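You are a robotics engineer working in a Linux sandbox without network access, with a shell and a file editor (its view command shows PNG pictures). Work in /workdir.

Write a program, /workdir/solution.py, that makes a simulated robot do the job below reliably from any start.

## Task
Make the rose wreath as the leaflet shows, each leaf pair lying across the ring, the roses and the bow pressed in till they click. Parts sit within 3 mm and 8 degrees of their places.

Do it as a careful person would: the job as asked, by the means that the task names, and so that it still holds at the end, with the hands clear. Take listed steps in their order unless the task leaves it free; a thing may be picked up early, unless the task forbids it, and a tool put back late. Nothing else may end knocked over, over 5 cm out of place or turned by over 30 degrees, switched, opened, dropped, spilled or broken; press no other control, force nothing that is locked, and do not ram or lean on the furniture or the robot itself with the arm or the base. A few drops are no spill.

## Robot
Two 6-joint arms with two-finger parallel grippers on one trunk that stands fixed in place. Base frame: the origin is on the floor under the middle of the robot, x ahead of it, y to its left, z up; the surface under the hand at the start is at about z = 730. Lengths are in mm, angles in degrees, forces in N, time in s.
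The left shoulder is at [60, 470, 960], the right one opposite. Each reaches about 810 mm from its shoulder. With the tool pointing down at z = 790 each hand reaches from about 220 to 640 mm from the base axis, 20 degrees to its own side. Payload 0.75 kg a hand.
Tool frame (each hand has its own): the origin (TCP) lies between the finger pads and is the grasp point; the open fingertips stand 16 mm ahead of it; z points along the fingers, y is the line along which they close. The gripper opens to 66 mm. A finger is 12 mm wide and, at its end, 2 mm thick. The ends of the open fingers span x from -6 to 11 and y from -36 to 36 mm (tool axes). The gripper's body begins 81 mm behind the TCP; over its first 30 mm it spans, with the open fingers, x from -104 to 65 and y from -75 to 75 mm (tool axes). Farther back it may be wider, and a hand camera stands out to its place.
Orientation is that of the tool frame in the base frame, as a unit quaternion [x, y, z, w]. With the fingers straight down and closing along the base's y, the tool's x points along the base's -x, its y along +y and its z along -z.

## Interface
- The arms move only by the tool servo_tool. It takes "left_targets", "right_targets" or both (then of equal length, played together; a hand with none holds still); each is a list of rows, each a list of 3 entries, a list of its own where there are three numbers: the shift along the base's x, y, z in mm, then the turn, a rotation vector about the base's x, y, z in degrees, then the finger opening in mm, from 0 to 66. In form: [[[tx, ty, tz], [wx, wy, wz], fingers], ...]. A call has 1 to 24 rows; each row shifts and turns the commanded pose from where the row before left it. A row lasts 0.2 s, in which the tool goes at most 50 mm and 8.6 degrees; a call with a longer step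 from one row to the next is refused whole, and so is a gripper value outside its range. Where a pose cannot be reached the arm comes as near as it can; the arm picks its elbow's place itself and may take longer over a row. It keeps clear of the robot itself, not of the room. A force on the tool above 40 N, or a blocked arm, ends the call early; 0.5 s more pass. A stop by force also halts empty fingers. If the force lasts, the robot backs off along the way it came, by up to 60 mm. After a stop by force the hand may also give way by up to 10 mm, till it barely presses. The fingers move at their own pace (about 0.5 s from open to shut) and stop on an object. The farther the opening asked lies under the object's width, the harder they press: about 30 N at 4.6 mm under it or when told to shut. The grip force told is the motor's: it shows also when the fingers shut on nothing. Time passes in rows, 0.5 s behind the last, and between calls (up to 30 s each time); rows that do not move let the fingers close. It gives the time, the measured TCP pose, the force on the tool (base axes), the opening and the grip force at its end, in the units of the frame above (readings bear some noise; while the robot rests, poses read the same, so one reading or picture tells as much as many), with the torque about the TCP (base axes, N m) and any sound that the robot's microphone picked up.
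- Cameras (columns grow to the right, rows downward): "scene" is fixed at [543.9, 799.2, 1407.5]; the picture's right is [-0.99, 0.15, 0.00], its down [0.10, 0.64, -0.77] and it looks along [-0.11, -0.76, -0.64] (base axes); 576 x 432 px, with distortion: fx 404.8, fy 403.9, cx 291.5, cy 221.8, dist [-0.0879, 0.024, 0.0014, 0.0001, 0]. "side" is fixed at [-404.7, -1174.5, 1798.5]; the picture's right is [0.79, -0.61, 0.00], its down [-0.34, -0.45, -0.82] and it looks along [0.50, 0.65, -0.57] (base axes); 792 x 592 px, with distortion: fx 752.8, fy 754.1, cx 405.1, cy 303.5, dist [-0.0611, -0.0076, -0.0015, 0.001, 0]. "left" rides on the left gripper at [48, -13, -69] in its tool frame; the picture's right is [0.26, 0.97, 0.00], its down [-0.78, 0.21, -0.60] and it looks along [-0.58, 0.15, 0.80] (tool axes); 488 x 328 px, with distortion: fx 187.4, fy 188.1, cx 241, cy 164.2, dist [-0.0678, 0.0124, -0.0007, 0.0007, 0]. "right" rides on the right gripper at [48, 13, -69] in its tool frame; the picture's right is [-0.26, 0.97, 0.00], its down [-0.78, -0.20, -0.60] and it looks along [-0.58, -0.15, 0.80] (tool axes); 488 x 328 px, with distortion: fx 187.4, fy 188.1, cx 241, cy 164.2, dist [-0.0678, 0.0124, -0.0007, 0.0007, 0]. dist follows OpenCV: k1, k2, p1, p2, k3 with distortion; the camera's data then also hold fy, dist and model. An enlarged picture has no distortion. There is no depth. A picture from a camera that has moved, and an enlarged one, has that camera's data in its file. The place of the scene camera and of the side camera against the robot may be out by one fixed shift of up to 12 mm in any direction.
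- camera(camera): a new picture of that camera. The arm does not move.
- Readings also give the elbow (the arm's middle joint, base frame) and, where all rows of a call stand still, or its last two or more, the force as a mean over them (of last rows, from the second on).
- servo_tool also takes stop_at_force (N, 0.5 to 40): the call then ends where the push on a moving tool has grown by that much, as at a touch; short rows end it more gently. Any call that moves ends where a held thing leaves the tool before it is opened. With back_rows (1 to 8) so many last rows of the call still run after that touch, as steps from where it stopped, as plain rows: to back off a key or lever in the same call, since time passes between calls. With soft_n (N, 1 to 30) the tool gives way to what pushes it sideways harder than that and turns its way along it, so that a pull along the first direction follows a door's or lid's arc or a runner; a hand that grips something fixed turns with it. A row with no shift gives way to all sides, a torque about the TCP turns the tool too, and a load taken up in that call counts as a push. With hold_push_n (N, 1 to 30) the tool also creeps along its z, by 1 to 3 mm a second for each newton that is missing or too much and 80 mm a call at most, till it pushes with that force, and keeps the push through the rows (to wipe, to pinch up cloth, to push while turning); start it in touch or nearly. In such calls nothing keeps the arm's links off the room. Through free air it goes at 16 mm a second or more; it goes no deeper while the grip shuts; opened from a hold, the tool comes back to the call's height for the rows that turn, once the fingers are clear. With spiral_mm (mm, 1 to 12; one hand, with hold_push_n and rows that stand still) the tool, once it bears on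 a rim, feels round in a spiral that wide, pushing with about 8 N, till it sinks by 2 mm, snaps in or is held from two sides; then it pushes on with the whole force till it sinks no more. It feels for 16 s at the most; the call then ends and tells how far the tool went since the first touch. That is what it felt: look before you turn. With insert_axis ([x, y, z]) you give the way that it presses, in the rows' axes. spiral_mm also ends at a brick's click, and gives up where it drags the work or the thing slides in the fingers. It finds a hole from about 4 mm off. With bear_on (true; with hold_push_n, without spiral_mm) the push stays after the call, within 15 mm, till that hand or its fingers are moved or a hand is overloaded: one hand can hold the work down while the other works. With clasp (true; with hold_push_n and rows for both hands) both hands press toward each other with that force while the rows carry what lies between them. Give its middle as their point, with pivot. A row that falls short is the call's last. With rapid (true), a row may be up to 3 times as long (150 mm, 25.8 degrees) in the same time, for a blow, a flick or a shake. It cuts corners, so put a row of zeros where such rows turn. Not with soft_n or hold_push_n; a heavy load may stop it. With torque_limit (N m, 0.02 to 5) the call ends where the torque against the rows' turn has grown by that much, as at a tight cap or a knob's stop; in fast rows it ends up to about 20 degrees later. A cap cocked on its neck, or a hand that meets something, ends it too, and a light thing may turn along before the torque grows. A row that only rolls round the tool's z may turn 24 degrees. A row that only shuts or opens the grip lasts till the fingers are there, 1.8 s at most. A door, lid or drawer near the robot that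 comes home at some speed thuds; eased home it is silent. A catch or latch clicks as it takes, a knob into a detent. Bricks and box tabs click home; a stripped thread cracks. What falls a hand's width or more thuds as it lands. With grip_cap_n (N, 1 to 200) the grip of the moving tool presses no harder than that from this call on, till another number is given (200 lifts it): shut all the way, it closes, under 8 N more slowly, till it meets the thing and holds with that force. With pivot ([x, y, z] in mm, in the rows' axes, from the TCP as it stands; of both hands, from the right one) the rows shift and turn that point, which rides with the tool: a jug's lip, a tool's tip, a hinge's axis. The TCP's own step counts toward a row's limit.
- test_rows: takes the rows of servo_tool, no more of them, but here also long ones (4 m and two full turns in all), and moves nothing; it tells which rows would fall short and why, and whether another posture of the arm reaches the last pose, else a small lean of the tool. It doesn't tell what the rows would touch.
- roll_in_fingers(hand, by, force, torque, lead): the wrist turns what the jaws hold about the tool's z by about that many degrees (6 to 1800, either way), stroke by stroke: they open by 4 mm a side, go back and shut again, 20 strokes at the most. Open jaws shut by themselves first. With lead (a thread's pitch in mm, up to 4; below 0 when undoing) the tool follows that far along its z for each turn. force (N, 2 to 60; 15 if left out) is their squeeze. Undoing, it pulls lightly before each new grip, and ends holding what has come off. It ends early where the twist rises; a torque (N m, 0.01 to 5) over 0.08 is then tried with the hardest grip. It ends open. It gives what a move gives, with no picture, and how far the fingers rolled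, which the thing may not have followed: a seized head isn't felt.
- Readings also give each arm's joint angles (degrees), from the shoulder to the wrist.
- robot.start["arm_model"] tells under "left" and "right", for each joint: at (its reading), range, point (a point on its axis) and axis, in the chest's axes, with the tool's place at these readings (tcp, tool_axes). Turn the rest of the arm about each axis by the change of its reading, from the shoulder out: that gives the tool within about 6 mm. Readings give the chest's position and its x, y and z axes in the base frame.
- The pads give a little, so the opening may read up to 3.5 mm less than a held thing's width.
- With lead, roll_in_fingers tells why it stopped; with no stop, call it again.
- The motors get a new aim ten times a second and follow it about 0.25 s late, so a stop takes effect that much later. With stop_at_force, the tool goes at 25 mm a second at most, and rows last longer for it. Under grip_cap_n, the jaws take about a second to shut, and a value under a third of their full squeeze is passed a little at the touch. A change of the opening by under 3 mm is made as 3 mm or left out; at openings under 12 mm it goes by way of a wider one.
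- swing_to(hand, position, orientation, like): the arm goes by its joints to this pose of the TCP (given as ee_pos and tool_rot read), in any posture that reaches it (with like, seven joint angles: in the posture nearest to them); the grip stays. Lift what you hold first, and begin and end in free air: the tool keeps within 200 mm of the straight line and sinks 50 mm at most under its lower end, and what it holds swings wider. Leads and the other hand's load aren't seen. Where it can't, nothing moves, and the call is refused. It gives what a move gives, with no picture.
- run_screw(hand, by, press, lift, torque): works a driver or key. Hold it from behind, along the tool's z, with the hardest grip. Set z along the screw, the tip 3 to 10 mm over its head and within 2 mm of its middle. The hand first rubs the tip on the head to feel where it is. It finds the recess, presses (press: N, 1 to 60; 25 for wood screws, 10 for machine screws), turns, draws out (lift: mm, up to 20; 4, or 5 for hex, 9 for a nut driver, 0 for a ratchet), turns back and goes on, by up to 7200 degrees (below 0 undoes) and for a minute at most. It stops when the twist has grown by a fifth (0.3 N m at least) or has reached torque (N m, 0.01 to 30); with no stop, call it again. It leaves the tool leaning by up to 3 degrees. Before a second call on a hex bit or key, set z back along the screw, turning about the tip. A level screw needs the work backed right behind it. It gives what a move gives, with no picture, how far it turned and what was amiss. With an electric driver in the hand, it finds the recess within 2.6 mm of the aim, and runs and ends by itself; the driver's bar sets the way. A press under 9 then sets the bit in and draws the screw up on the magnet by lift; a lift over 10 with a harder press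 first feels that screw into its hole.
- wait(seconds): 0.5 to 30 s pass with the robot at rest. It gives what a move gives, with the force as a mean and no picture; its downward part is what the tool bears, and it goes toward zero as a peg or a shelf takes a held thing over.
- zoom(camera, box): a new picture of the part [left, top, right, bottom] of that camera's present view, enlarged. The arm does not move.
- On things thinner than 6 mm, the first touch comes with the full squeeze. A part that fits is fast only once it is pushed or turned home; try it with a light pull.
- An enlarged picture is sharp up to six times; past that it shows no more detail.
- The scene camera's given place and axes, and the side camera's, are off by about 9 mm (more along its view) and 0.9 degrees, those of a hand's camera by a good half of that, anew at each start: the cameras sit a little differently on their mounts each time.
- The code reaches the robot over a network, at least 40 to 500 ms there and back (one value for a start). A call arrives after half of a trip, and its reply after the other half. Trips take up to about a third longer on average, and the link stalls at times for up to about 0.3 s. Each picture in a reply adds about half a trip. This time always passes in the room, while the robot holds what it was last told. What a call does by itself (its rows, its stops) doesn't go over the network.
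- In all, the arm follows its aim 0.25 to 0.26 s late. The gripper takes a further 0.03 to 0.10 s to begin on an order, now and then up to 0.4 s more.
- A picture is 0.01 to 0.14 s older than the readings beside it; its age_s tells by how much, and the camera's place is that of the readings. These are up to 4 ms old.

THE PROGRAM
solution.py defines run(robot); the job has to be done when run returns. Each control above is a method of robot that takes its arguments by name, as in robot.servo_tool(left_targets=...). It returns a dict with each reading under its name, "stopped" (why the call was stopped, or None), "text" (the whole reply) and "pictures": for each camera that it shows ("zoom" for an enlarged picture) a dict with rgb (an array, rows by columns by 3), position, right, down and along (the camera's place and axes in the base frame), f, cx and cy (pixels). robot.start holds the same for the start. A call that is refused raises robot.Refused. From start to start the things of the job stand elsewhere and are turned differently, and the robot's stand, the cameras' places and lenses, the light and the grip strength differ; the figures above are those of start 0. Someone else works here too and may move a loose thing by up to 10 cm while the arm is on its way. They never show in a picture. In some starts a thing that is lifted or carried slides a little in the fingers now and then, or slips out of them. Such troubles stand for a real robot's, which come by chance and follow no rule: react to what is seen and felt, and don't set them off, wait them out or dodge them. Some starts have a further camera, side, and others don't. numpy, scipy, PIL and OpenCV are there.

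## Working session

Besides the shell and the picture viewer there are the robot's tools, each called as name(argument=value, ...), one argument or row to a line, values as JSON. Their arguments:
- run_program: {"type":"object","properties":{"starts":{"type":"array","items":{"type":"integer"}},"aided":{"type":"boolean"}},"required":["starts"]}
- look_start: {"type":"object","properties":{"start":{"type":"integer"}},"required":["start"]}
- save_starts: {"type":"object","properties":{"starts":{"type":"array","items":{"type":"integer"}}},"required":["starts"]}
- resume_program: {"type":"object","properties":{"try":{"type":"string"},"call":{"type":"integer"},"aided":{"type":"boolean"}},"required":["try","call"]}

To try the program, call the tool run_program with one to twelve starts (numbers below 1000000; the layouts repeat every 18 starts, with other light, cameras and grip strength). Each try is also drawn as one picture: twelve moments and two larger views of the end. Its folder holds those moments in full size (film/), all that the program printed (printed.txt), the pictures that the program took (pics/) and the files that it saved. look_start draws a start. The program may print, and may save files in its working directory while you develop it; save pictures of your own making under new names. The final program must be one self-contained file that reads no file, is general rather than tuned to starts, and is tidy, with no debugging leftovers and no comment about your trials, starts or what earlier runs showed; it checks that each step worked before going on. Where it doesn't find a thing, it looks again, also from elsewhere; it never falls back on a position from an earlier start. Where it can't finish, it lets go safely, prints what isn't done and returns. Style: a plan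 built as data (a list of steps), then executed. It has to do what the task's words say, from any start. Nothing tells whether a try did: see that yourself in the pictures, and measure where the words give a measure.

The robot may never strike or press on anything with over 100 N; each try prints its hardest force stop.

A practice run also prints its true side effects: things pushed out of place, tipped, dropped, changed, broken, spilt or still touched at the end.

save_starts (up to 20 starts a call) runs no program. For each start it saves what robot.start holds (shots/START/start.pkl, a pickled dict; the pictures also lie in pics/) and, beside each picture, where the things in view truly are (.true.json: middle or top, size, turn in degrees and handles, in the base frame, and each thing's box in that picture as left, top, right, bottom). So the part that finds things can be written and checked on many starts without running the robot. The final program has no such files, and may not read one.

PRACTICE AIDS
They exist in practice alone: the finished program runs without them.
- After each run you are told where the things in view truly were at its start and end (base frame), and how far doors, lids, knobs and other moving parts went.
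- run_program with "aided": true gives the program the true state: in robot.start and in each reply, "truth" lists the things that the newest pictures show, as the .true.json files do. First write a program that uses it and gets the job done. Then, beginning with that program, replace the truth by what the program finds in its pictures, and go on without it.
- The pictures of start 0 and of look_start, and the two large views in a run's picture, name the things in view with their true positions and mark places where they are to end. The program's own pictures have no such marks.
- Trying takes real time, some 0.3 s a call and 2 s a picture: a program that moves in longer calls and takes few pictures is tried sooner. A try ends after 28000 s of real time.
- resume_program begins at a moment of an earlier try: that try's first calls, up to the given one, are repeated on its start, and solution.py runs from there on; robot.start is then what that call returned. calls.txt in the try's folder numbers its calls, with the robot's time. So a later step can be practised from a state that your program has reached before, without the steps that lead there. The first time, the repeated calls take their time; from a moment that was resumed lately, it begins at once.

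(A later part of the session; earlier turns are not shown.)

```bash
cd /workdir && ls && wc -l src/*.py dev/*.py && cat b.sh && ls runs | tail -30
```

```text
__pycache__
b.sh
dev
pics
runs
shots
solution.py
src
start0
summ.py
tmp
   107 src/10_geometry.py
    37 src/15_kit.py
   111 src/20_silhouette.py
    98 src/25_parts.py
   255 src/30_arm.py
   119 src/40_ring.py
    82 src/45_bench.py
    89 src/50_setup.py
   124 src/60_finding.py
   159 src/70_planning.py
   161 src/80_handling.py
   332 src/90_job.py
    45 dev/calfit.py
    51 dev/fingerfit.py
    13 dev/kin.py
    39 dev/leaffit.py
    30 dev/lib.py
    17 dev/mont.py
     6 dev/quiet.py
    64 dev/ringfit.py
    63 dev/shapefit.py
    78 dev/sil.py
    51 dev/spy.py
    18 dev/t.py
    61 dev/trace.py
    15 dev/x1.py
    25 dev/x2.py
    29 dev/x3.py
    23 dev/x4.py
    11 dev/x5.py
    17 dev/x6.py
    21 dev/x7.py
    34 dev/x8.py
    34 dev/xbase.py
    34 dev/xid.py
   108 dev/xlib.py
    22 dev/xmove.py
  2583 total
#!/bin/bash
cd /workdir; cat src/*.py "$@" > solution.py; python3 -m py_compile solution.py
004_start0
005_start0
006_start0
007_start0
007_start13
007_start4
008_start0
009_start0
010_start0
010_start13
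010_start4
011_start0
012_start0
013_start0
014_start0
015_start0
016_start0
016_start5
017_start0
018_start0
019_start0
020_start0
021_start0
022_start0
023_start15
023_start7
023_start8
024_start0
025_start11
025_start3
```

```bash
cd /workdir && cat src/00*.py src/10_geometry.py src/15_kit.py src/20_silhouette.py src/25_parts.py
```

```text
from dataclasses import dataclass
from functools import lru_cache

import cv2
import numpy as np
from scipy.interpolate import CubicSpline
from scipy.optimize import least_squares
from scipy.spatial import cKDTree
from scipy.spatial.transform import Rotation


# ---------------------------------------------------------------- geometry

UP = np.array([0.0, 0.0, 1.0])
POINTING_DOWN = np.diag([-1.0, 1.0, -1.0])


def turn(vector):
    """Rotation matrix of a rotation vector in degrees."""
    return Rotation.from_rotvec(vector, degrees=True).as_matrix()


def turn_of(matrix):
    return Rotation.from_matrix(matrix).as_rotvec(degrees=True)


def about_z(degrees):
    c, s = np.cos(np.radians(degrees)), np.sin(np.radians(degrees))
    return np.array([[c, -s, 0], [s, c, 0], [0, 0, 1]])


def about_y(degrees):
    c, s = np.cos(np.radians(degrees)), np.sin(np.radians(degrees))
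    return np.array([[c, 0, s], [0, 1, 0], [-s, 0, c]])


def wrap(degrees, period=360):
    return (degrees + period / 2) % period - period / 2


def heading(vector):
    return np.degrees(np.arctan2(vector[1], vector[0]))


def angle_between(a, b):
    return np.degrees(np.arctan2(np.linalg.norm(np.cross(a, b)), np.dot(a, b)))


def circle(count, start=0.0):
    angles = np.radians(start + np.arange(count) * 360 / count)
    return np.c_[np.cos(angles), np.sin(angles), np.zeros(count)]


def grid(*ticks):
    """All points with these coordinates, as a list."""
    return np.stack(np.meshgrid(*ticks, indexing="ij"), -1).reshape(-1, len(ticks)).astype(float)


def nearest_point(origins, rays):
    """The point that lies nearest to all the rays."""
    across = [np.eye(3) - np.outer(ray, ray) / (ray @ ray) for ray in rays]
    return np.linalg.lstsq(np.vstack(across), np.concatenate([a @ o for a, o in zip(across, origins)]), rcond=None)[0]


def tool_axes(azimuth, tilt):
    """Tool pointing down, its camera looking along the azimuth, leaning that way by tilt."""
    return about_z(azimuth) @ about_y(-tilt) @ POINTING_DOWN


class Pose:
    """A rigid placement: position p and rotation matrix R."""

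    def __init__(self, p=(0, 0, 0), R=np.eye(3)):
        self.p, self.R = np.array(p, float), np.array(R, float)

    def __matmul__(self, other):
        return Pose(self.p + self.R @ other.p, self.R @ other.R)

    def inverse(self):
        return Pose(-self.R.T @ self.p, self.R.T)

    def place(self, points):
        return np.asarray(points) @ self.R.T + self.p

    def local(self, points):
        return (np.asarray(points) - self.p) @ self.R

    def shifted(self, shift):
        return Pose(self.p + shift, self.R)

    def nudged(self, step, pivot=(0, 0, 0)):
        """Shifted by step[:3] and turned by step[3:] about a point of its own."""
        R = turn(step[3:6]) @ self.R
        return Pose(self.p + step[:3] + (self.R - R) @ pivot, R)

    def backed(self, distance):
        return self.shifted(-distance * self.axis)

    @property
    def axis(self):
        return self.R[:, 2]

    @property
    def tilt(self):
        return angle_between(self.axis, UP)


# ---------------------------------------------------------------- the kit

FINGER, KNUCKLE, BLADE, BUD, PINK, RED, GOLD, STEM, FOAM, BRASS = range(1, 11)
TABLE_TOP, BOARD_TOP, RING_TOP = 730.0, 736.0, 752.0
HOLE_COUNT, HOLE_CIRCLE, RING_RADII, EYELET_RADIUS = 14, 100.0, (82.0, 118.0), 6.3
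BOARD_COLOUR = np.array([1.0, 1.0, 1.14])


def ramp(value, low, high):
    return np.clip((value - low) / (high - low), 0, 1)


def colour_score(rgb, label):
    """How much each white-balanced pixel looks like the material, from 0 to 1."""
    r, g, b = np.moveaxis(rgb, -1, 0)
    total = r + g + b + 12
    redness, yellowness = (r - g) / total, (g - b) / total
    greenness = yellowness - redness
    if label == FINGER:
        return -1.2 * np.log(total)
    if label == FOAM:
        return ramp(greenness, 0.03, 0.15)
    if label == BRASS:
        return ramp(redness, -0.06, 0.08)
    if label == RED:
        return ramp(redness, 0.17, 0.42) * ramp(yellowness, 0.12, 0.05)
    if label == PINK:
        return ramp(redness, 0.02, 0.08) * ramp(yellowness, 0.03, -0.02) * ramp(redness, 0.42, 0.32)
    if label == GOLD:
        return ramp(yellowness - 0.35 * redness, 0.11, 0.19) * ramp(redness, -0.03, 0.01)
    if label == BLADE:
        return ramp(greenness, 0.24, 0.4) * ramp(redness, -0.06, -0.12)
    if label == STEM:
        return ramp(greenness, 0.05, 0.2) * ramp(total, 330, 220)
    return ramp(greenness, 0.05, 0.12) * ramp(redness, -0.15, -0.08) * ramp(redness, 0.04, 0.01) * ramp(total, 130, 330)


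# ---------------------------------------------------------------- silhouette fitting

class Mesh:
    """Quads made from patches (grid of points, closed round, label)."""

    def __init__(self, *patches):
        vertices, faces, labels, count = [], [], [], 0
        for points, closed, label in patches:
            rows, columns = points.shape[:2]
            i, j = np.mgrid[:rows - 1, :columns if closed else columns - 1]
            k = (j + 1) % columns
            quads = np.stack([i * columns + j, i * columns + k, (i + 1) * columns + k, (i + 1) * columns + j], -1)
            vertices.append(points.reshape(-1, 3))
            faces.append(quads.reshape(-1, 4) + count)
            labels.append(np.full(i.size, label))
            count += rows * columns
        self.vertices, self.faces, self.labels = map(np.concatenate, (vertices, faces, labels))
        u, v = grid(*[np.linspace(0, 1, 4)] * 2).T
        blend = np.c_[(1 - u) * (1 - v), u * (1 - v), u * v, (1 - u) * v]
        self.surface = (blend @ self.vertices[self.faces]).reshape(-1, 3)


def draw(view, points, faces):
    """For each pixel the number (from 1) of the nearest face, and each face's depth."""
    corners = np.clip(np.round(view.pixels(points) * 16), -1e6, 1e6).astype(np.int32)[faces]
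    depths = points[faces, 2]
    depth, ahead = depths.mean(1), depths.min(1) > 3
    numbers = np.zeros(view.rgb.shape[:2], np.uint16)
    for i in np.argsort(-depth):
        if ahead[i]:
            cv2.fillConvexPoly(numbers, corners[i], int(i) + 1, 8, 4)
    return numbers, depth


def outline(view, points, mesh, labels):
    """Per label: pixels on the mesh's visible outline, their outward normals and their faces."""
    numbers, depth = draw(view, points, mesh.faces)
    label_at, depth = np.r_[0, mesh.labels][numbers], np.r_[np.inf, depth]
    height, width = numbers.shape
    for label in labels:
        curves, _ = cv2.findContours((label_at == label).astype(np.uint8), cv2.RETR_LIST, cv2.CHAIN_APPROX_NONE)
        curves = [curve[:, 0] for curve in curves if len(curve) > 12]
        if not curves:
            continue
        at = np.concatenate([c[::3] for c in curves])
        smooth = np.concatenate([(c + np.roll(c, 1, 0) + np.roll(c, -1, 0))[::3] / 3 for c in curves])
        tangent = np.concatenate([(np.roll(c, -3, 0) - np.roll(c, 3, 0))[::3] for c in curves])
        length = np.linalg.norm(tangent, axis=1)
        keep = (length > 3.5) & (at.min(1) > 3) & (at[:, 0] < width - 4) & (at[:, 1] < height - 4)
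        at, smooth = at[keep], smooth[keep]
        normal = tangent[keep, ::-1] * [-1, 1] / length[keep, None]
        inside, outside = tuple(at.T[::-1]), tuple(np.round(at + 2.5 * normal).astype(int).T[::-1])
        keep = (depth[numbers[outside]] > depth[numbers[inside]] - 1) & (label_at[outside] != label)
        if label != FINGER:
            keep &= ~view.hidden[inside]
        if keep.any():
            yield label, smooth[keep], normal[keep], numbers[inside][keep].astype(int) - 1


def find_edges(view, label, at, normal, reach):
    """How far along each normal the material ends, and how clearly."""
    steps = np.arange(-reach - 5, reach + 6, dtype=np.float32)
    line = (at[:, None] + steps[None, :, None] * normal[:, None]).astype(np.float32)

    def drops(image, kernel):
        profile = cv2.remap(image, line, None, cv2.INTER_LINEAR, borderMode=cv2.BORDER_REPLICATE)
        return np.lib.stride_tricks.sliding_window_view(profile, 7, axis=1) @ kernel

    drop = drops(view.score(label), np.array([2, 3, 4, 0, -4, -3, -2]) / 9)
    change = np.linalg.norm(drops(view.balanced, np.array([0, 1, 2, 0, -2, -1, 0]) / 3), axis=-1)
    steps, rows = steps[3:-3], np.arange(len(at))
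    rough = np.argmax(drop * np.exp(-0.5 * (steps / reach) ** 2), 1)
    best = np.clip(np.argmax(change * np.exp(-0.5 * ((steps - steps[rough, None]) / 2) ** 2), 1), 1, len(steps) - 2)
    before, peak, after = change[rows, best - 1], change[rows, best], change[rows, best + 1]
    fine = np.clip((before - after) / 2 / np.minimum(before - 2 * peak + after, -1e-6), -1, 1)
    return steps[best] + fine, drop[rows, rough]


def fit_outline(views, mesh, labels, place, spread, reaches):
    """Finds the parameters x for which place(x, view), the mesh in camera axes, lies on the pictures' edges.

    spread is how far from zero each may be expected. Gives x and the share of the outline found.
    """
    spread = np.asarray(spread, float)
    x = np.zeros(len(spread))
    for reach in reaches:
        slopes, gaps, weights = [], [], []
        for view in views:
            points = place(x, view)
            motion = np.stack([place(x + step, view) - points for step in 0.01 * np.eye(len(x))], -1) / 0.01
            for label, at, normal, face in outline(view, points, mesh, labels):
                gap, drop = find_edges(view, label, at, normal, reach)
                corners = mesh.faces[face]
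                sideways = np.c_[normal, -(normal * (at - view.centre)).sum(1) / view.f]
                sideways *= view.f / points[corners, 2].mean(1)[:, None]
                slopes.append(np.einsum("ni,nik->nk", sideways, motion[corners].mean(1)))
                gaps.append(gap)
                weights.append(np.clip(drop / 0.2 - 1, 0, 1))
        if not slopes:
            return x, 0.0
        slope, gap, weight = map(np.concatenate, (slopes, gaps, weights))
        step, scale = np.zeros(len(x)), max(reach / 4, 1.0)
        for slack in (2, 2, 1, 1, 1, 1):
            trust = weight / (1 + ((gap - slope @ step) / (scale * slack)) ** 2) / (4 * scale ** 2)
            stiffness = slope.T @ (slope * trust[:, None]) + np.diag(spread ** -2)
            step = np.linalg.solve(stiffness, slope.T @ (trust * gap) - x / spread ** 2)
        x += step
    found = weight / (1 + ((gap - slope @ step) / 2) ** 4)
    return x, float(found.sum() / (len(found) + 10))


# ---------------------------------------------------------------- the parts' shapes
# A part's origin is the tip of its stem, z runs up the stem, x along the blades or the bow's loops.

def lathe(profile, label, count=20):
    profile = np.array(profile, float)
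    return circle(count) * profile[:, 0, None, None] + profile[:, 1, None, None] * UP, True, label


def stem_patch():
    return lathe([(0, 0), (1.45, 0), (2.9, 2), (2.9, 5), (2.9, 8), (2.9, 11), (2.9, 13.3)], STEM, 12)


def leaf_mesh():
    t = np.linspace(0, 1, 15)
    half_width = CubicSpline(np.array([0, 1, 2, 4, 6, 8, 10, 12]) / 12, [4, 7.4, 9.6, 11.45, 10.9, 8.6, 4.95, 0])(t)
    y = half_width[:, None] * [-1, -0.5, 0, 0.5, 1, 1, 0.5, 0, -0.5, -1]
    z = CubicSpline([0, 0.5, 1], [15.4, 19.75, 20.6])(t)[:, None] + 0.01 * y * y + 0.08 * np.abs(y) - np.repeat([0, 0.85], 5)
    blade = np.stack([4 + 36 * t[:, None] + 0 * y, y, z], -1)
    bud = [(2.9, 13.2), (6.5, 13.2), (6.5, 16), (6.55, 19), (6.55, 22), (6.55, 25), (6.55, 27), (6.05, 29), (5.3, 30.9),
           (3, 32.8), (0, 33)]
    return Mesh(stem_patch(), lathe(bud, BUD), (blade, True, BLADE), (blade * [-1, -1, 1], True, BLADE))


def rose_mesh(label):
    def whorl(radius, height, notch, dip, foot, bulge, phase):
        off_middle = (wrap(np.arange(40) * 9.0, 72) / 36) ** 2
        t = np.linspace(0, 1, 5)[:, None] ** 0.7
        r = foot + (radius - notch * off_middle - foot) * (t + bulge * t * (1 - t))
        z = 17.6 + (height - dip * off_middle - 17.6) * t
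        return circle(40, phase) * r[..., None] + z[..., None] * UP, True, label

    return Mesh(stem_patch(), lathe([(2.9, 13), (6, 13), (9.5, 13), (11.1, 17.6)], STEM),
                lathe([(0, 17.7), (6, 17.7), (13, 17.6)], label),
                whorl(22.7, 30.2, 2.4, 3.05, 13.05, 0.11, 0), whorl(18.8, 34.5, 1.25, 2.65, 9.05, 0.36, 33),
                lathe([(16, 35), (12, 37), (8.3, 38.9), (4, 38.9), (0, 38.9)], label))


def bow_mesh():
    square = circle(24) / ((np.abs(circle(24)) ** 8).sum(1) ** 0.125)[:, None]
    knot = np.array([square * [6.9 - inset, 8.7 - inset * (1.26 if inset > 3 else 1), 0] + z * UP for z, inset in (
        (13.6, 4), (13.6, 1.5), (14.05, 0.45), (15.1, 0), (19, 0), (24, 0), (29, 0), (33.4, 0), (34.45, 0.45),
        (34.9, 1.5), (34.9, 4), (34.9, 6.9))])
    t, across = np.linspace(0, np.pi, 23)[:, None], np.linspace(-1, 1, 5)
    out = np.abs(np.sin(t))
    loop = np.stack([4 + 28.4 * out + 0 * across, across * (4.35 + 9.65 * out),
                     29.6 + 8.05 * np.cos(t) * (0.26 + out ** 1.27) + 0 * across], -1)
    t = np.linspace(0, 1, 10)[:, None] * [0.97, 0.93, 0.88, 0.98, 1.1]
    tail = np.stack([across * (3.5 + 2.85 * t), -37 * t, 25.6 - 8.2 * t + t * (1 - t)], -1) @ about_z(25.2).T + [1.9, -6, 0]
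    return Mesh(stem_patch(), (knot, True, GOLD), *[(patch * [side, 1, 1], False, GOLD) for patch in (loop, tail) for side in (1, -1)])


@dataclass(eq=False)
class Kind:
    """A kind of part: its shape and colours, how it may lie, and how it is held."""

    name: str
    mesh: Mesh
    colours: tuple
    symmetry: int       # degrees round the stem after which it looks the same
    middle: np.ndarray
    rests: tuple        # tilt and heading of "up" in the part's frame, for each way it can lie
    width: float        # across the gripped faces
    opening: float      # of the fingers on their way in
    narrowest: float    # opening down to which they must stay clear of blades, loops and tails
    spins: tuple        # turns of the hand round the stem at which the grip is firm
    rolls: tuple        # sideways leans of the hand that the closing fingers put right
    heights: tuple      # up the stem, where it may be pinched
    turns: tuple        # of its x from the ring's radius, at which it is to sit
    clicks: bool


def rose_kind(name, label):
    return Kind(name, rose_mesh(label), (label,), 72, 28 * UP, ((0, 0), (55, 0), (55, 36), (180, 0)),
                44, 62, 50, tuple(range(0, 360, 36)), (0,), (27,), tuple(range(0, 360, 20)), True)


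LEAF = Kind("leaf pair", leaf_mesh(), (BLADE, BUD), 180, 21 * UP, ((0, 0), (47, 90), (65, 90), (105, 90), (180, 0)),
            13, 29, 7, tuple(range(0, 360, 15)), (0,), (24.5, 25.5, 26.5, 27.5, 28.5, 29.5), (0, 180), False)
PINK_ROSE, RED_ROSE = rose_kind("pink rose", PINK), rose_kind("red rose", RED)
BOW = Kind("bow", bow_mesh(), (GOLD,), 360, 27 * UP, ((0, 0), (23, 90), (41, -7), (41, -173), (67, -90), (180, 0)),
           17.4, 36, 22, (0, 180), (0, -10, 10, -20, 20), (31, 32, 33, 34, 16), (90,), True)
KINDS = (LEAF, PINK_ROSE, RED_ROSE, BOW)


def refine_pose(kind, pose, views, shift, swing, spin, reaches=(24, 16, 10, 6, 4, 3)):
    """Fits a part's pose to pictures. shift (mm), swing and spin (degrees) tell how far off the guess may be.

    Gives the pose and the share of the outline found.
    """
    def moved(x):
        return pose.nudged(np.r_[x[:3], pose.R @ x[3:]], kind.middle)

    def place(x, view):
        return view.camera.local(moved(x).place(kind.mesh.vertices))

    spread = np.r_[np.broadcast_to(shift, 3), swing, swing, spin]
    x, found = fit_outline(views, kind.mesh, kind.colours + (STEM,), place, spread, reaches)
    return moved(x), foundcat: 'src/00*.py': No such file or directory
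```

```bash
cd /workdir && cat src/30_arm.py src/40_ring.py src/45_bench.py
```

```text
# ---------------------------------------------------------------- the arms and their cameras

UPPER_ARM, FOREARM, HAND = 305.94, 300.0, 199.8
JOINT_RANGE = np.array([[-150, 150], [-60, 79], [14, 150], [-165, 165], [6, 121], [-168, 168]])
JOINT_PLAY, PLAY_BY_REACH = np.array([0.55, 0.45, 0.7, 0.2, 0.15, 0.45]), np.array([0, 0.002, 0, 0, 0, 0])
JOINT_SLACK = np.array([0.05, 0.07, 0.12, 0.1, 0.1, 0.3])
JOINT_SCATTER = np.array([0.05, 0.08, 0.2, 0.08, 0.2, 0.1])
MOUNTS = {"left": Pose([47.8, -12.7, -69.3], turn([-31.13, -24.0, 72.39])),
          "right": Pose([47.8, 12.7, -69.3], turn([-25.68, -33.37, 100.79]))}
PICTURE = (488, 328)
WIDE_OPEN, TRAVEL_HEIGHT = 66.0, 845.0
# Along a finger: z, then the section's extent in x and its extent outward from the gap.
FINGER_SECTIONS = np.array([[16, -2.4, 7.3, 0, 1.8], [-19, -15.7, 14, 3.7, 17.7], [-25, -18, 16, 4.3, 20],
                            [-32, -20.6, 26, 5, 22], [-38, -23, 30, 5.7, 23], [-58, -26, 27, 6.5, 23]])


class Setback(Exception):
    """A move or a check did not work out; the step may be tried afresh."""


def finger_section(z):
    return [np.interp(-z, -FINGER_SECTIONS[:, 0], FINGER_SECTIONS[:, i]) for i in range(1, 5)]


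def finger_mesh(opening):
    patches = []
    for side in (1, -1):
        for heights, label in ((np.linspace(16, -19, 12), FINGER), (np.linspace(-19, -58, 10), KNUCKLE)):
            x0, x1, inner, outer = finger_section(heights)
            patch = np.stack([np.c_[x, side * (opening / 2 + y), heights]
                             for x, y in ((x0, inner), (x1, inner), (x1, outer), (x0, outer))], 1)
            patches.append((np.concatenate([np.tile(patch[0].mean(0), (1, 4, 1)), patch]), True, label))
    return Mesh(*patches)


class View:
    """An undistorted picture of a hand camera, with the joint readings at which it was taken."""

    def __init__(self, arm, picture):
        self.arm, self.joints, self.opening = arm, arm.joints, arm.opening
        self.rgb, self.f, self.centre = picture["rgb"], picture["f"], np.array([picture["cx"], picture["cy"]])
        self.scores, self.finger_mask = {}, None
        self.camera = arm.pose(self.joints) @ arm.mount

    def pixels(self, points):
        return points[..., :2] / np.maximum(points[..., 2:], 1) * self.f + self.centre

    def project(self, world):
        return self.pixels(self.camera.local(world))

    def rays(self, pixels):
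        flat = (np.asarray(pixels, float) - self.centre) / self.f
        return np.concatenate([flat, np.ones(flat.shape[:-1] + (1,))], -1) @ self.camera.R.T

    def on_level(self, pixels, z):
        rays = self.rays(pixels)
        return self.camera.p + rays * (z - self.camera.p[2]) / np.minimum(rays[..., 2:], -1e-3)

    def finger_pixels(self, tool, opening):
        fingers = finger_mesh(opening)
        numbers, _ = draw(self, self.camera.local(tool.place(fingers.vertices)), fingers.faces)
        return cv2.dilate((numbers > 0).astype(np.uint8), np.ones((9, 9))) > 0

    @property
    def hidden(self):
        if self.finger_mask is None:
            self.finger_mask = self.finger_pixels(self.camera @ self.arm.mount.inverse(), self.opening)
        return self.finger_mask

    def hide_fingers(self, tool, opening):
        """Leaves out what the other hand's fingers cover."""
        self.finger_mask = self.hidden | self.finger_pixels(tool, opening)

    @property
    def balanced(self):
        """The picture white-balanced; a channel that is clipped is not dimmed."""
        if "rgb" not in self.scores:
            smooth = cv2.GaussianBlur(self.rgb.astype(np.float32), (0, 0), 0.8)
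            clipped = ramp(smooth, 238, 254)
            self.scores["rgb"] = smooth * np.maximum(self.arm.colour_gain, 1.06 * clipped)
        return self.scores["rgb"]

    def score(self, label):
        if label not in self.scores:
            self.scores[label] = colour_score(self.balanced, label).astype(np.float32)
        return self.scores[label]

    def sample(self, image, world):
        """The image's values at world points (a grid or a list), and whether each is in sight."""
        local = self.camera.local(world)
        at = np.atleast_2d(self.pixels(local)).astype(np.float32)
        at = at[None] if at.ndim == 2 else at
        seen = cv2.remap((~self.hidden).astype(np.uint8), at, None, cv2.INTER_NEAREST).reshape(local.shape[:-1])
        values = cv2.remap(image, at, None, cv2.INTER_LINEAR).reshape(local.shape[:-1] + image.shape[2:])
        return values, (seen > 0) & (local[..., 2] > 10)


class Errors:
    """What is amiss with an arm's readings: joint offsets, the place of its base and that of its tool."""

    SPREAD = np.array([1.5, 1, 1, 3, 3, 4] + [12, 12, 6, 0.25, 0.25] + [1, 1, 1.5, 0.4, 0.4])

    def __init__(self, shoulder, shares=np.zeros(16)):
        self.shares, values = shares, shares * self.SPREAD
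        lean = turn([*values[9:11], 0])
        self.joints = values[:6]
        self.base = Pose(shoulder - lean @ shoulder + values[6:9], lean)
        self.tool = Pose(values[11:14], turn([*values[14:], 0]))


class Arm:
    """One arm: its calibrated kinematics, its moves and its camera.

    Joint values are those of the motors: waist, shoulder, elbow, forearm roll, wrist bend, tool roll.
    Poses are true ones, in the frame in which the ring was found.
    """

    def __init__(self, robot, side):
        self.robot, self.side = robot, side
        self.sign = 1 if side == "left" else -1
        self.shoulder = np.add(robot.start["chest position"], robot.start["arm_model"][side]["point"][1])
        self.mount, self.colour_gain = MOUNTS[side], np.ones(3, np.float32)
        self.errors, self.clicks = Errors(self.shoulder), 0
        self.read(robot.start)
        self.command, self.grip = self.joints.copy(), WIDE_OPEN
        self.way, self.sag, self.sag_doubt, self.hangs_free = np.zeros(6), np.zeros(6), np.ones(6), False

    def forward(self, q):
        upper = about_z(q[0]) @ about_y(q[1])
        lower = upper @ about_y(q[2])
        R = lower @ about_z(q[3]) @ about_y(q[4]) @ about_z(q[5])
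        return Pose(self.shoulder + UPPER_ARM * upper[:, 2] + FOREARM * lower[:, 2] + HAND * R[:, 2], R)

    def backward(self, pose):
        wrist = pose.p - HAND * pose.axis - self.shoulder
        cosine = (wrist @ wrist - UPPER_ARM ** 2 - FOREARM ** 2) / (2 * UPPER_ARM * FOREARM)
        elbow = np.arccos(np.clip(cosine, -1, 1))
        shoulder = (np.arctan2(np.hypot(*wrist[:2]), wrist[2])
                    - np.arctan2(FOREARM * np.sin(elbow), UPPER_ARM + FOREARM * np.cos(elbow)))
        waist, shoulder, elbow = heading(wrist), np.degrees(shoulder), np.degrees(elbow)
        M = (about_z(waist) @ about_y(shoulder + elbow)).T @ pose.R
        return np.array([waist, shoulder, elbow, heading(M[:2, 2]), np.degrees(np.arccos(np.clip(M[2, 2], -1, 1))),
                         heading([-M[2, 0], M[2, 1]])])

    def pose(self, joints=None, errors=None):
        errors = errors or self.errors
        return errors.base @ self.forward((self.joints if joints is None else joints) + errors.joints) @ errors.tool

    def solve(self, pose):
        return self.backward(self.errors.base.inverse() @ pose @ self.errors.tool.inverse()) - self.errors.joints

    def margin(self, pose):
        """Degrees that the nearest joint has to spare at this pose; below zero it is out of reach."""
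        q = self.solve(pose)
        return min((q - JOINT_RANGE[:, 0]).min(), (JOINT_RANGE[:, 1] - q).min())

    def read(self, reply):
        R = Rotation.from_quat(reply[self.side + "_tool_rot"]).as_matrix()
        self.joints = self.backward(Pose(reply[self.side + "_ee_pos"], R))
        self.opening = reply[self.side + "_grip_width"]
        self.force = np.array(reply[self.side + "_ft_force"])

    def look(self, box=(0, 0) + PICTURE):
        picture = self.robot.zoom(camera=self.side, box=list(box))["pictures"]["zoom"]
        R = Rotation.from_matrix(np.array([picture[k] for k in ("right", "down", "along")]).T).as_matrix()
        self.joints = self.backward(Pose(picture["position"], R) @ MOUNTS[self.side].inverse())
        return View(self, picture)

    def look_at(self, point, size):
        """An enlarged picture that spans size mm round the point."""
        local = (self.pose() @ self.mount).local(point)
        f, picture = self.robot.start["pictures"][self.side]["f"], np.array(PICTURE)
        depth = max(local[2], 20)
        half = np.clip(size * f / depth * np.linalg.norm(local) / depth, 56, picture[1]) * picture / picture[1] / 2
        middle = np.clip(picture / 2 + local[:2] / depth * f, half, picture - half)
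        return self.look([int(round(v)) for v in (*(middle - half), *(middle + half))])

    def viewpoint(self, point, distance, azimuth, tilt, gaze=15):
        """Tool pose from which the camera sees the point ahead of the fingers, gaze degrees off the tool's axis."""
        R = tool_axes(azimuth, tilt)
        sight = np.array([-np.sin(np.radians(gaze)), 0.1 * self.sign, np.cos(np.radians(gaze))])
        return Pose(point - R @ (self.mount.p + distance * sight), R)

    def azimuth(self, point):
        return heading(point - self.shoulder)

    def run_rows(self, rows, **options):
        reply = self.robot.servo_tool(**{self.side + "_targets": rows}, **options)
        self.read(reply)
        self.clicks += any(line.startswith("heard") and "snap" in line for line in reply["text"].splitlines())
        if reply["stopped"]:
            self.command, self.way, self.hangs_free = self.joints.copy(), np.zeros(6), False
        return reply

    def follow(self, path, **options):
        """Steps the command through a list of joint values. Gives the reason if the robot stopped early."""
        rows, before = [], self.forward(self.command)
        for q in path:
            after = self.forward(q)
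            shift, spin = after.p - before.p, turn_of(after.R @ before.R.T)
            count = int(max(np.linalg.norm(shift) / 48, np.linalg.norm(spin) / 8.4)) + 1
            rows += [[list(shift / count), list(spin / count), self.grip]] * count
            before = after
        self.command = np.array(path[-1])
        for first in range(0, len(rows), 24):
            stopped = self.run_rows(rows[first:first + 24], **options)["stopped"]
            if stopped:
                return stopped
        return None

    def lead(self):
        """How far the command has to be ahead of the joints, for their sag and their play."""
        reach = np.linalg.norm((self.forward(self.joints).p - self.shoulder)[:2])
        return self.sag + (JOINT_PLAY + PLAY_BY_REACH * reach) * self.way / 2

    def move(self, pose, pace=40.0, floor=None, touching=False):
        """Moves by the joints at pace mm a row; with floor, the TCP stays above it. Gives the reason for a stop."""
        if self.margin(pose) < -3:
            return "out of reach"
        if self.hangs_free:
            gain = self.sag_doubt / (self.sag_doubt + JOINT_SCATTER ** 2)
            self.sag = self.sag + gain * (self.command - self.joints - self.lead())
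            self.sag_doubt = (1 - gain) * self.sag_doubt
        start, here = self.joints, self.pose()
        change = self.solve(pose) - start
        self.way = np.where(np.abs(change) > JOINT_SLACK, np.sign(change), self.way)
        self.sag_doubt = self.sag_doubt + 0.07 ** 2 + (0.02 * np.abs(change).max()) ** 2
        self.hangs_free = not touching
        length = max(np.linalg.norm(pose.p - here.p), 5.5 * np.linalg.norm(turn_of(pose.R @ here.R.T)),
                     4.5 * np.abs(change).max())
        count = int(length / pace) + 1
        shares = np.r_[np.arange(1, count) / count, 1 - 0.4 / count, 1 - 0.12 / count, 1]
        path = [start + share * change for share in shares]
        if floor is not None:
            for i, q in enumerate(path[:-1]):
                passing = self.pose(q)
                raised = passing.shifted(UP * max(min(floor, here.p[2], pose.p[2]) - passing.p[2], 0))
                if self.margin(raised) > -8:
                    path[i] = self.solve(raised)
        return self.follow([q + self.lead() for q in path])

    def travel(self, pose, pace=40.0):
        """Goes to the pose over the top of everything on the table."""
        here = self.pose()
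        if here.p[2] < TRAVEL_HEIGHT - 20 and np.linalg.norm((here.p - pose.p)[:2]) > 15:
            self.move(here.shifted((TRAVEL_HEIGHT - here.p[2]) * UP), pace=20)
        stopped = self.move(pose.shifted(max(TRAVEL_HEIGHT - pose.p[2], 0) * UP), pace, floor=TRAVEL_HEIGHT)
        if pose.p[2] < TRAVEL_HEIGHT and not stopped:
            stopped = self.move(pose, pace=15)
        if stopped:
            raise Setback(f"the {self.side} arm did not get there: {stopped}")

    def set_grip(self, opening, rows=1, **options):
        self.grip = float(opening)
        self.run_rows([[[0, 0, 0], [0, 0, 0], self.grip]] * rows, **options)
# ---------------------------------------------------------------- the ring as the frame of the job

def level_grid(centre, half, step):
    """World points of a level square round the centre, and their offsets from it."""
    ticks = np.arange(-half, half + step / 2, step)
    offsets = np.stack(np.meshgrid(ticks, ticks, indexing="ij"), -1)
    return centre + np.concatenate([offsets, np.zeros(offsets.shape[:2] + (1,))], -1), offsets


def match_band(view, label, centre, radii, rim, search, step):
    """Where near the centre a level band of this material shows best, and its contrast with the rim round it."""
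    half = step * np.ceil((radii[1] + rim) / step)
    world, offsets = level_grid(centre, half + search, step)
    values, seen = view.sample(view.score(label), world)
    radius = np.linalg.norm(level_grid(centre, half, step)[1], axis=-1)
    band = ramp(radius, radii[0] - step / 2, radii[0] + step / 2) * ramp(radius, radii[1] + step / 2, radii[1] - step / 2)
    around = (1 - band) * (radius < radii[1] + rim) * (radius > (radii[0] - rim if label == FOAM else radii[1] - 1))
    means = []
    for mask in (band.astype(np.float32), around.astype(np.float32)):
        area = cv2.matchTemplate(seen.astype(np.float32), mask, cv2.TM_CCORR)
        least = mask.sum() * (0.35 if label == FOAM else 0.9)
        means.append(np.where(area > least, cv2.matchTemplate(values * seen, mask, cv2.TM_CCORR) / (area + 1e-3), np.nan))
    contrast = np.nan_to_num(means[0] - means[1])
    i, j = np.unravel_index(np.argmax(contrast), contrast.shape)
    if min(i, j) == 0 or max(i, j) == len(contrast) - 1:
        return centre, 0.0
    near = contrast[i - 1:i + 2, j - 1:j + 2]
    fine = [(line[0] - line[2]) / 2 / min(line[0] - 2 * line[1] + line[2], -1e-6) for line in (near[:, 1], near[1])]
    return centre + [*((np.array([i, j]) + fine - (len(contrast) - 1) / 2) * step), 0], float(contrast[i, j])


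def find_eyelet(view, hole, search):
    """The pixel of the brass eyelet near this point, or None."""
    if not view.sample(view.score(BRASS), hole[None])[1][0]:
        return None
    place, contrast = match_band(view, BRASS, hole, (3.8, EYELET_RADIUS), 2.5, search, 0.4)
    (green, seen) = view.sample(view.score(FOAM), place + 9.5 * circle(12))
    return view.project(place) if contrast > 0.35 and seen.any() and green[seen].mean() > 0.6 else None


def balance_colours(view, centre):
    """Sets the camera's white balance from the board inside the ring."""
    colours, seen = view.sample(view.rgb.astype(np.float32), level_grid(centre, 40, 4)[0])
    if seen.sum() > 40:
        gain = BOARD_COLOUR / np.median(colours[seen], axis=0)
        view.arm.colour_gain = (gain / gain[1]).astype(np.float32)
        view.scores.clear()


def loop_heading(views_and_centres):
    """Direction from the ring's middle to its red hanging loop."""
    angles = np.arange(360)
    redness = np.zeros(360)
    for view, centre in views_and_centres:
        points = centre - 6 * UP + np.arange(120, 146, 2.0)[:, None, None] * circle(360)
        values, seen = view.sample(view.score(RED), points)
        redness += np.minimum((values * seen).sum(0), 3)
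    window = np.abs(wrap(angles[:, None] - angles)) <= 8
    best = np.argmax((window @ redness + 2) * (1.5 + np.cos(np.radians(angles))))
    weights = window[best] * (redness + 1e-6)
    return float(wrap(best + weights @ wrap(angles - best) / weights.sum()))


def sight_eyelets(view, holes, search):
    """Pairs of a hole and the pixel where its eyelet shows."""
    found = [(hole, find_eyelet(view, hole, search)) for hole in holes]
    return [(hole, pixel) for hole, pixel in found if pixel is not None]


def register_ring(view, ring):
    """Eyelets in a picture whose camera pose is still rough."""
    centre, contrast = match_band(view, FOAM, ring.p, RING_RADII, 14, 75, 3)
    if contrast < 0.4:
        return []
    holes = ring.place(HOLE_CIRCLE * circle(HOLE_COUNT))
    spins = np.arange(-12.5, 13, 1.0)
    brass = []
    for spin in spins:
        around = centre + HOLE_CIRCLE * circle(HOLE_COUNT, heading(ring.R[:, 0]) + spin)
        values, seen = view.sample(view.score(BRASS), around[:, None] + 4.5 * circle(8))
        brass.append((values * seen).sum())
    around = centre + HOLE_CIRCLE * circle(HOLE_COUNT, heading(ring.R[:, 0]) + spins[np.argmax(brass)])
    found = [(hole, find_eyelet(view, guess, 10)) for hole, guess in zip(holes, around)]
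    return [(hole, pixel) for hole, pixel in found if pixel is not None]


def calibrate_joints(arm, sightings):
    """Fits the arm's errors to (view, eyelets) sightings; gives the median miss in mm."""
    def misses(x):
        parts = []
        for view, eyelets in sightings:
            holes, pixels = map(np.array, zip(*eyelets))
            local = (arm.pose(view.joints, Errors(arm.shoulder, x)) @ arm.mount).local(holes)
            parts.append(((view.pixels(local) - pixels) * local[:, 2:] / view.f).ravel())
        return np.concatenate(parts)

    x = arm.errors.shares
    for scale in (None, 2.0, 0.7):
        weight = 1 / 2 if scale is None else 2 / np.sqrt(1 + (misses(x) / scale) ** 2)
        x = least_squares(lambda y: np.r_[misses(y) * weight, y], x, max_nfev=8).x
    arm.errors = Errors(arm.shoulder, x)
    return float(np.median(np.abs(misses(x))))


def calibrate_mount(arm, views):
    """Fits the camera's place on the gripper to the fingers' outline in pictures of one box with changing backgrounds."""
    view, fingers = views[0], finger_mesh(views[0].opening)
    view.scores = {"rgb": np.max([v.balanced for v in views], axis=0)}
    mount = MOUNTS[arm.side]
    best = (-1, mount)
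    for along in (0, 9, -9):
        start = mount.shifted(along * mount.axis)
        x, found = fit_outline([view], fingers, [FINGER], lambda x, _: start.nudged(x).local(fingers.vertices),
                               [8, 8, 8, 0.4, 0.4, 0.4], (45, 35, 25, 16, 10, 6, 4, 3, 3))
        best = max(best, (found, start.nudged(x)), key=lambda pair: pair[0])
    arm.mount = best[1]
    return best[0]


# ---------------------------------------------------------------- room for the hands

# In the ring's frame: x from, x to, y from, y to, top.
FIXTURES = ((-167, 157, -402, 402, BOARD_TOP), (-136, 82, -240, -210, RING_TOP), (-136, 20, -355, -325, RING_TOP),
            (-121, 81, 260, 290, RING_TOP), (-121, 81, 340, 370, RING_TOP), (-121, -89, 184, 216, RING_TOP))
LEAFLET_FOOT, LEAFLET_HALF_WIDTH, LEAFLET_RISE = 165.0, 230.0, 1.73
PARTS_TOP = 779.0
PLATFORM_FRONT, PLATFORM_TOP = 195.0, 838.0


class Relief:
    """Heights over a level grid, to tell how far a hand stays above things."""

    def __init__(self, frame, half, step, floor):
        self.frame, self.half, self.step = frame, np.array(half), step
        self.x, self.y = np.meshgrid(*(np.arange(-h, h + step / 2, step) for h in half), indexing="ij")
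        self.heights = np.full(self.x.shape, floor, np.float32)

    def cells(self, points):
        at = np.round((self.frame.local(points)[..., :2] + self.half) / self.step).astype(int)
        return tuple(np.moveaxis(np.clip(at, 0, np.array(self.heights.shape) - 1), -1, 0))

    def add(self, points):
        np.maximum.at(self.heights, self.cells(points), points[:, 2])

    def widen(self, margin):
        size = 2 * round(margin / self.step) + 1
        self.heights = cv2.dilate(self.heights, cv2.getStructuringElement(cv2.MORPH_ELLIPSE, (size, size)))
        return self

    def gap(self, points):
        return float((points[..., 2] - self.heights[self.cells(points)]).min())


def bench_relief(ring, things=()):
    """The table, the board with its holders, the ring, the leaflet, the robot's platform and other things."""
    relief = Relief(ring, (400, 700), 2.0, TABLE_TOP)
    x, y, heights = relief.x, relief.y, relief.heights
    for x0, x1, y0, y1, top in FIXTURES:
        heights[(x0 <= x) & (x <= x1) & (y0 <= y) & (y <= y1)] = top
    heights[np.abs(np.hypot(x, y) - HOLE_CIRCLE) <= RING_RADII[1] - HOLE_CIRCLE] = RING_TOP
    leaflet = (x > LEAFLET_FOOT) & (np.abs(y) < LEAFLET_HALF_WIDTH)
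    heights[leaflet] = np.minimum(TABLE_TOP + LEAFLET_RISE * (x[leaflet] - LEAFLET_FOOT + 5), 1005)
    heights[ring.place(np.stack([x, y, 0 * x], -1))[..., 0] < PLATFORM_FRONT] = PLATFORM_TOP
    for points in things:
        relief.add(points)
    return relief.widen(4)


@lru_cache(maxsize=None)
def hand_points(opening=WIDE_OPEN):
    """Points of the fingers' sweep, the gripper's body, the camera and the wrist, in the tool's frame."""
    points = []
    for z in (16, 13, 10, 6, 1, -5, -12, -19, -38, -58):
        x0, x1, inner, outer = finger_section(z)
        across = np.linspace(inner, opening / 2 + outer, 6)
        points.append(grid(np.linspace(x0, x1, 4), np.r_[-across, across], [z]))
    body = grid(np.linspace(-104, 65, 14), np.linspace(-75, 75, 13), [-81])
    rims = grid([-104, 65], np.linspace(-75, 75, 13), [-96, -111])
    camera = grid([30, 48, 64], np.linspace(-32, 32, 6), [-60])
    wrist = [55 * circle(12) + z * UP for z in (-150, -210)]
    return np.vstack([*points, body, rims, camera, *wrist])


def in_sight(relief, camera, point):
    """Whether nothing stands between the camera and the neighbourhood of the point."""
    length = np.linalg.norm(camera - point)
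    return relief.gap(point + np.arange(70, length, 4)[:, None] * (camera - point) / length) > 4


def vantage(arm, relief, point, distance, swing, tilt):
    """A pose in reach and clear of things from which the camera sees the point, as near as may be to the one asked."""
    options = sorted(((more_tilt, farther, share) for more_tilt in (0, -12, 10, -24, 20, 30, 40) for farther in (0, 40, 90, 160)
                      for share in (1, 0.5, 0)), key=lambda option: abs(option[0]) / 10 + option[1] / 30 + 3 * (1 - option[2]))
    for more_tilt, farther, share in options:
        pose = arm.viewpoint(point, distance + farther, arm.azimuth(point) + share * swing, tilt + more_tilt)
        if (arm.margin(pose) > 5 and pose.p[2] > PARTS_TOP + 40 and relief.gap(pose.place(hand_points())) > 20
                and in_sight(relief, (pose @ arm.mount).p, point)):
            return pose
    raise Setback(f"the {arm.side} hand has no place from which to look at {np.round(point)}")
```

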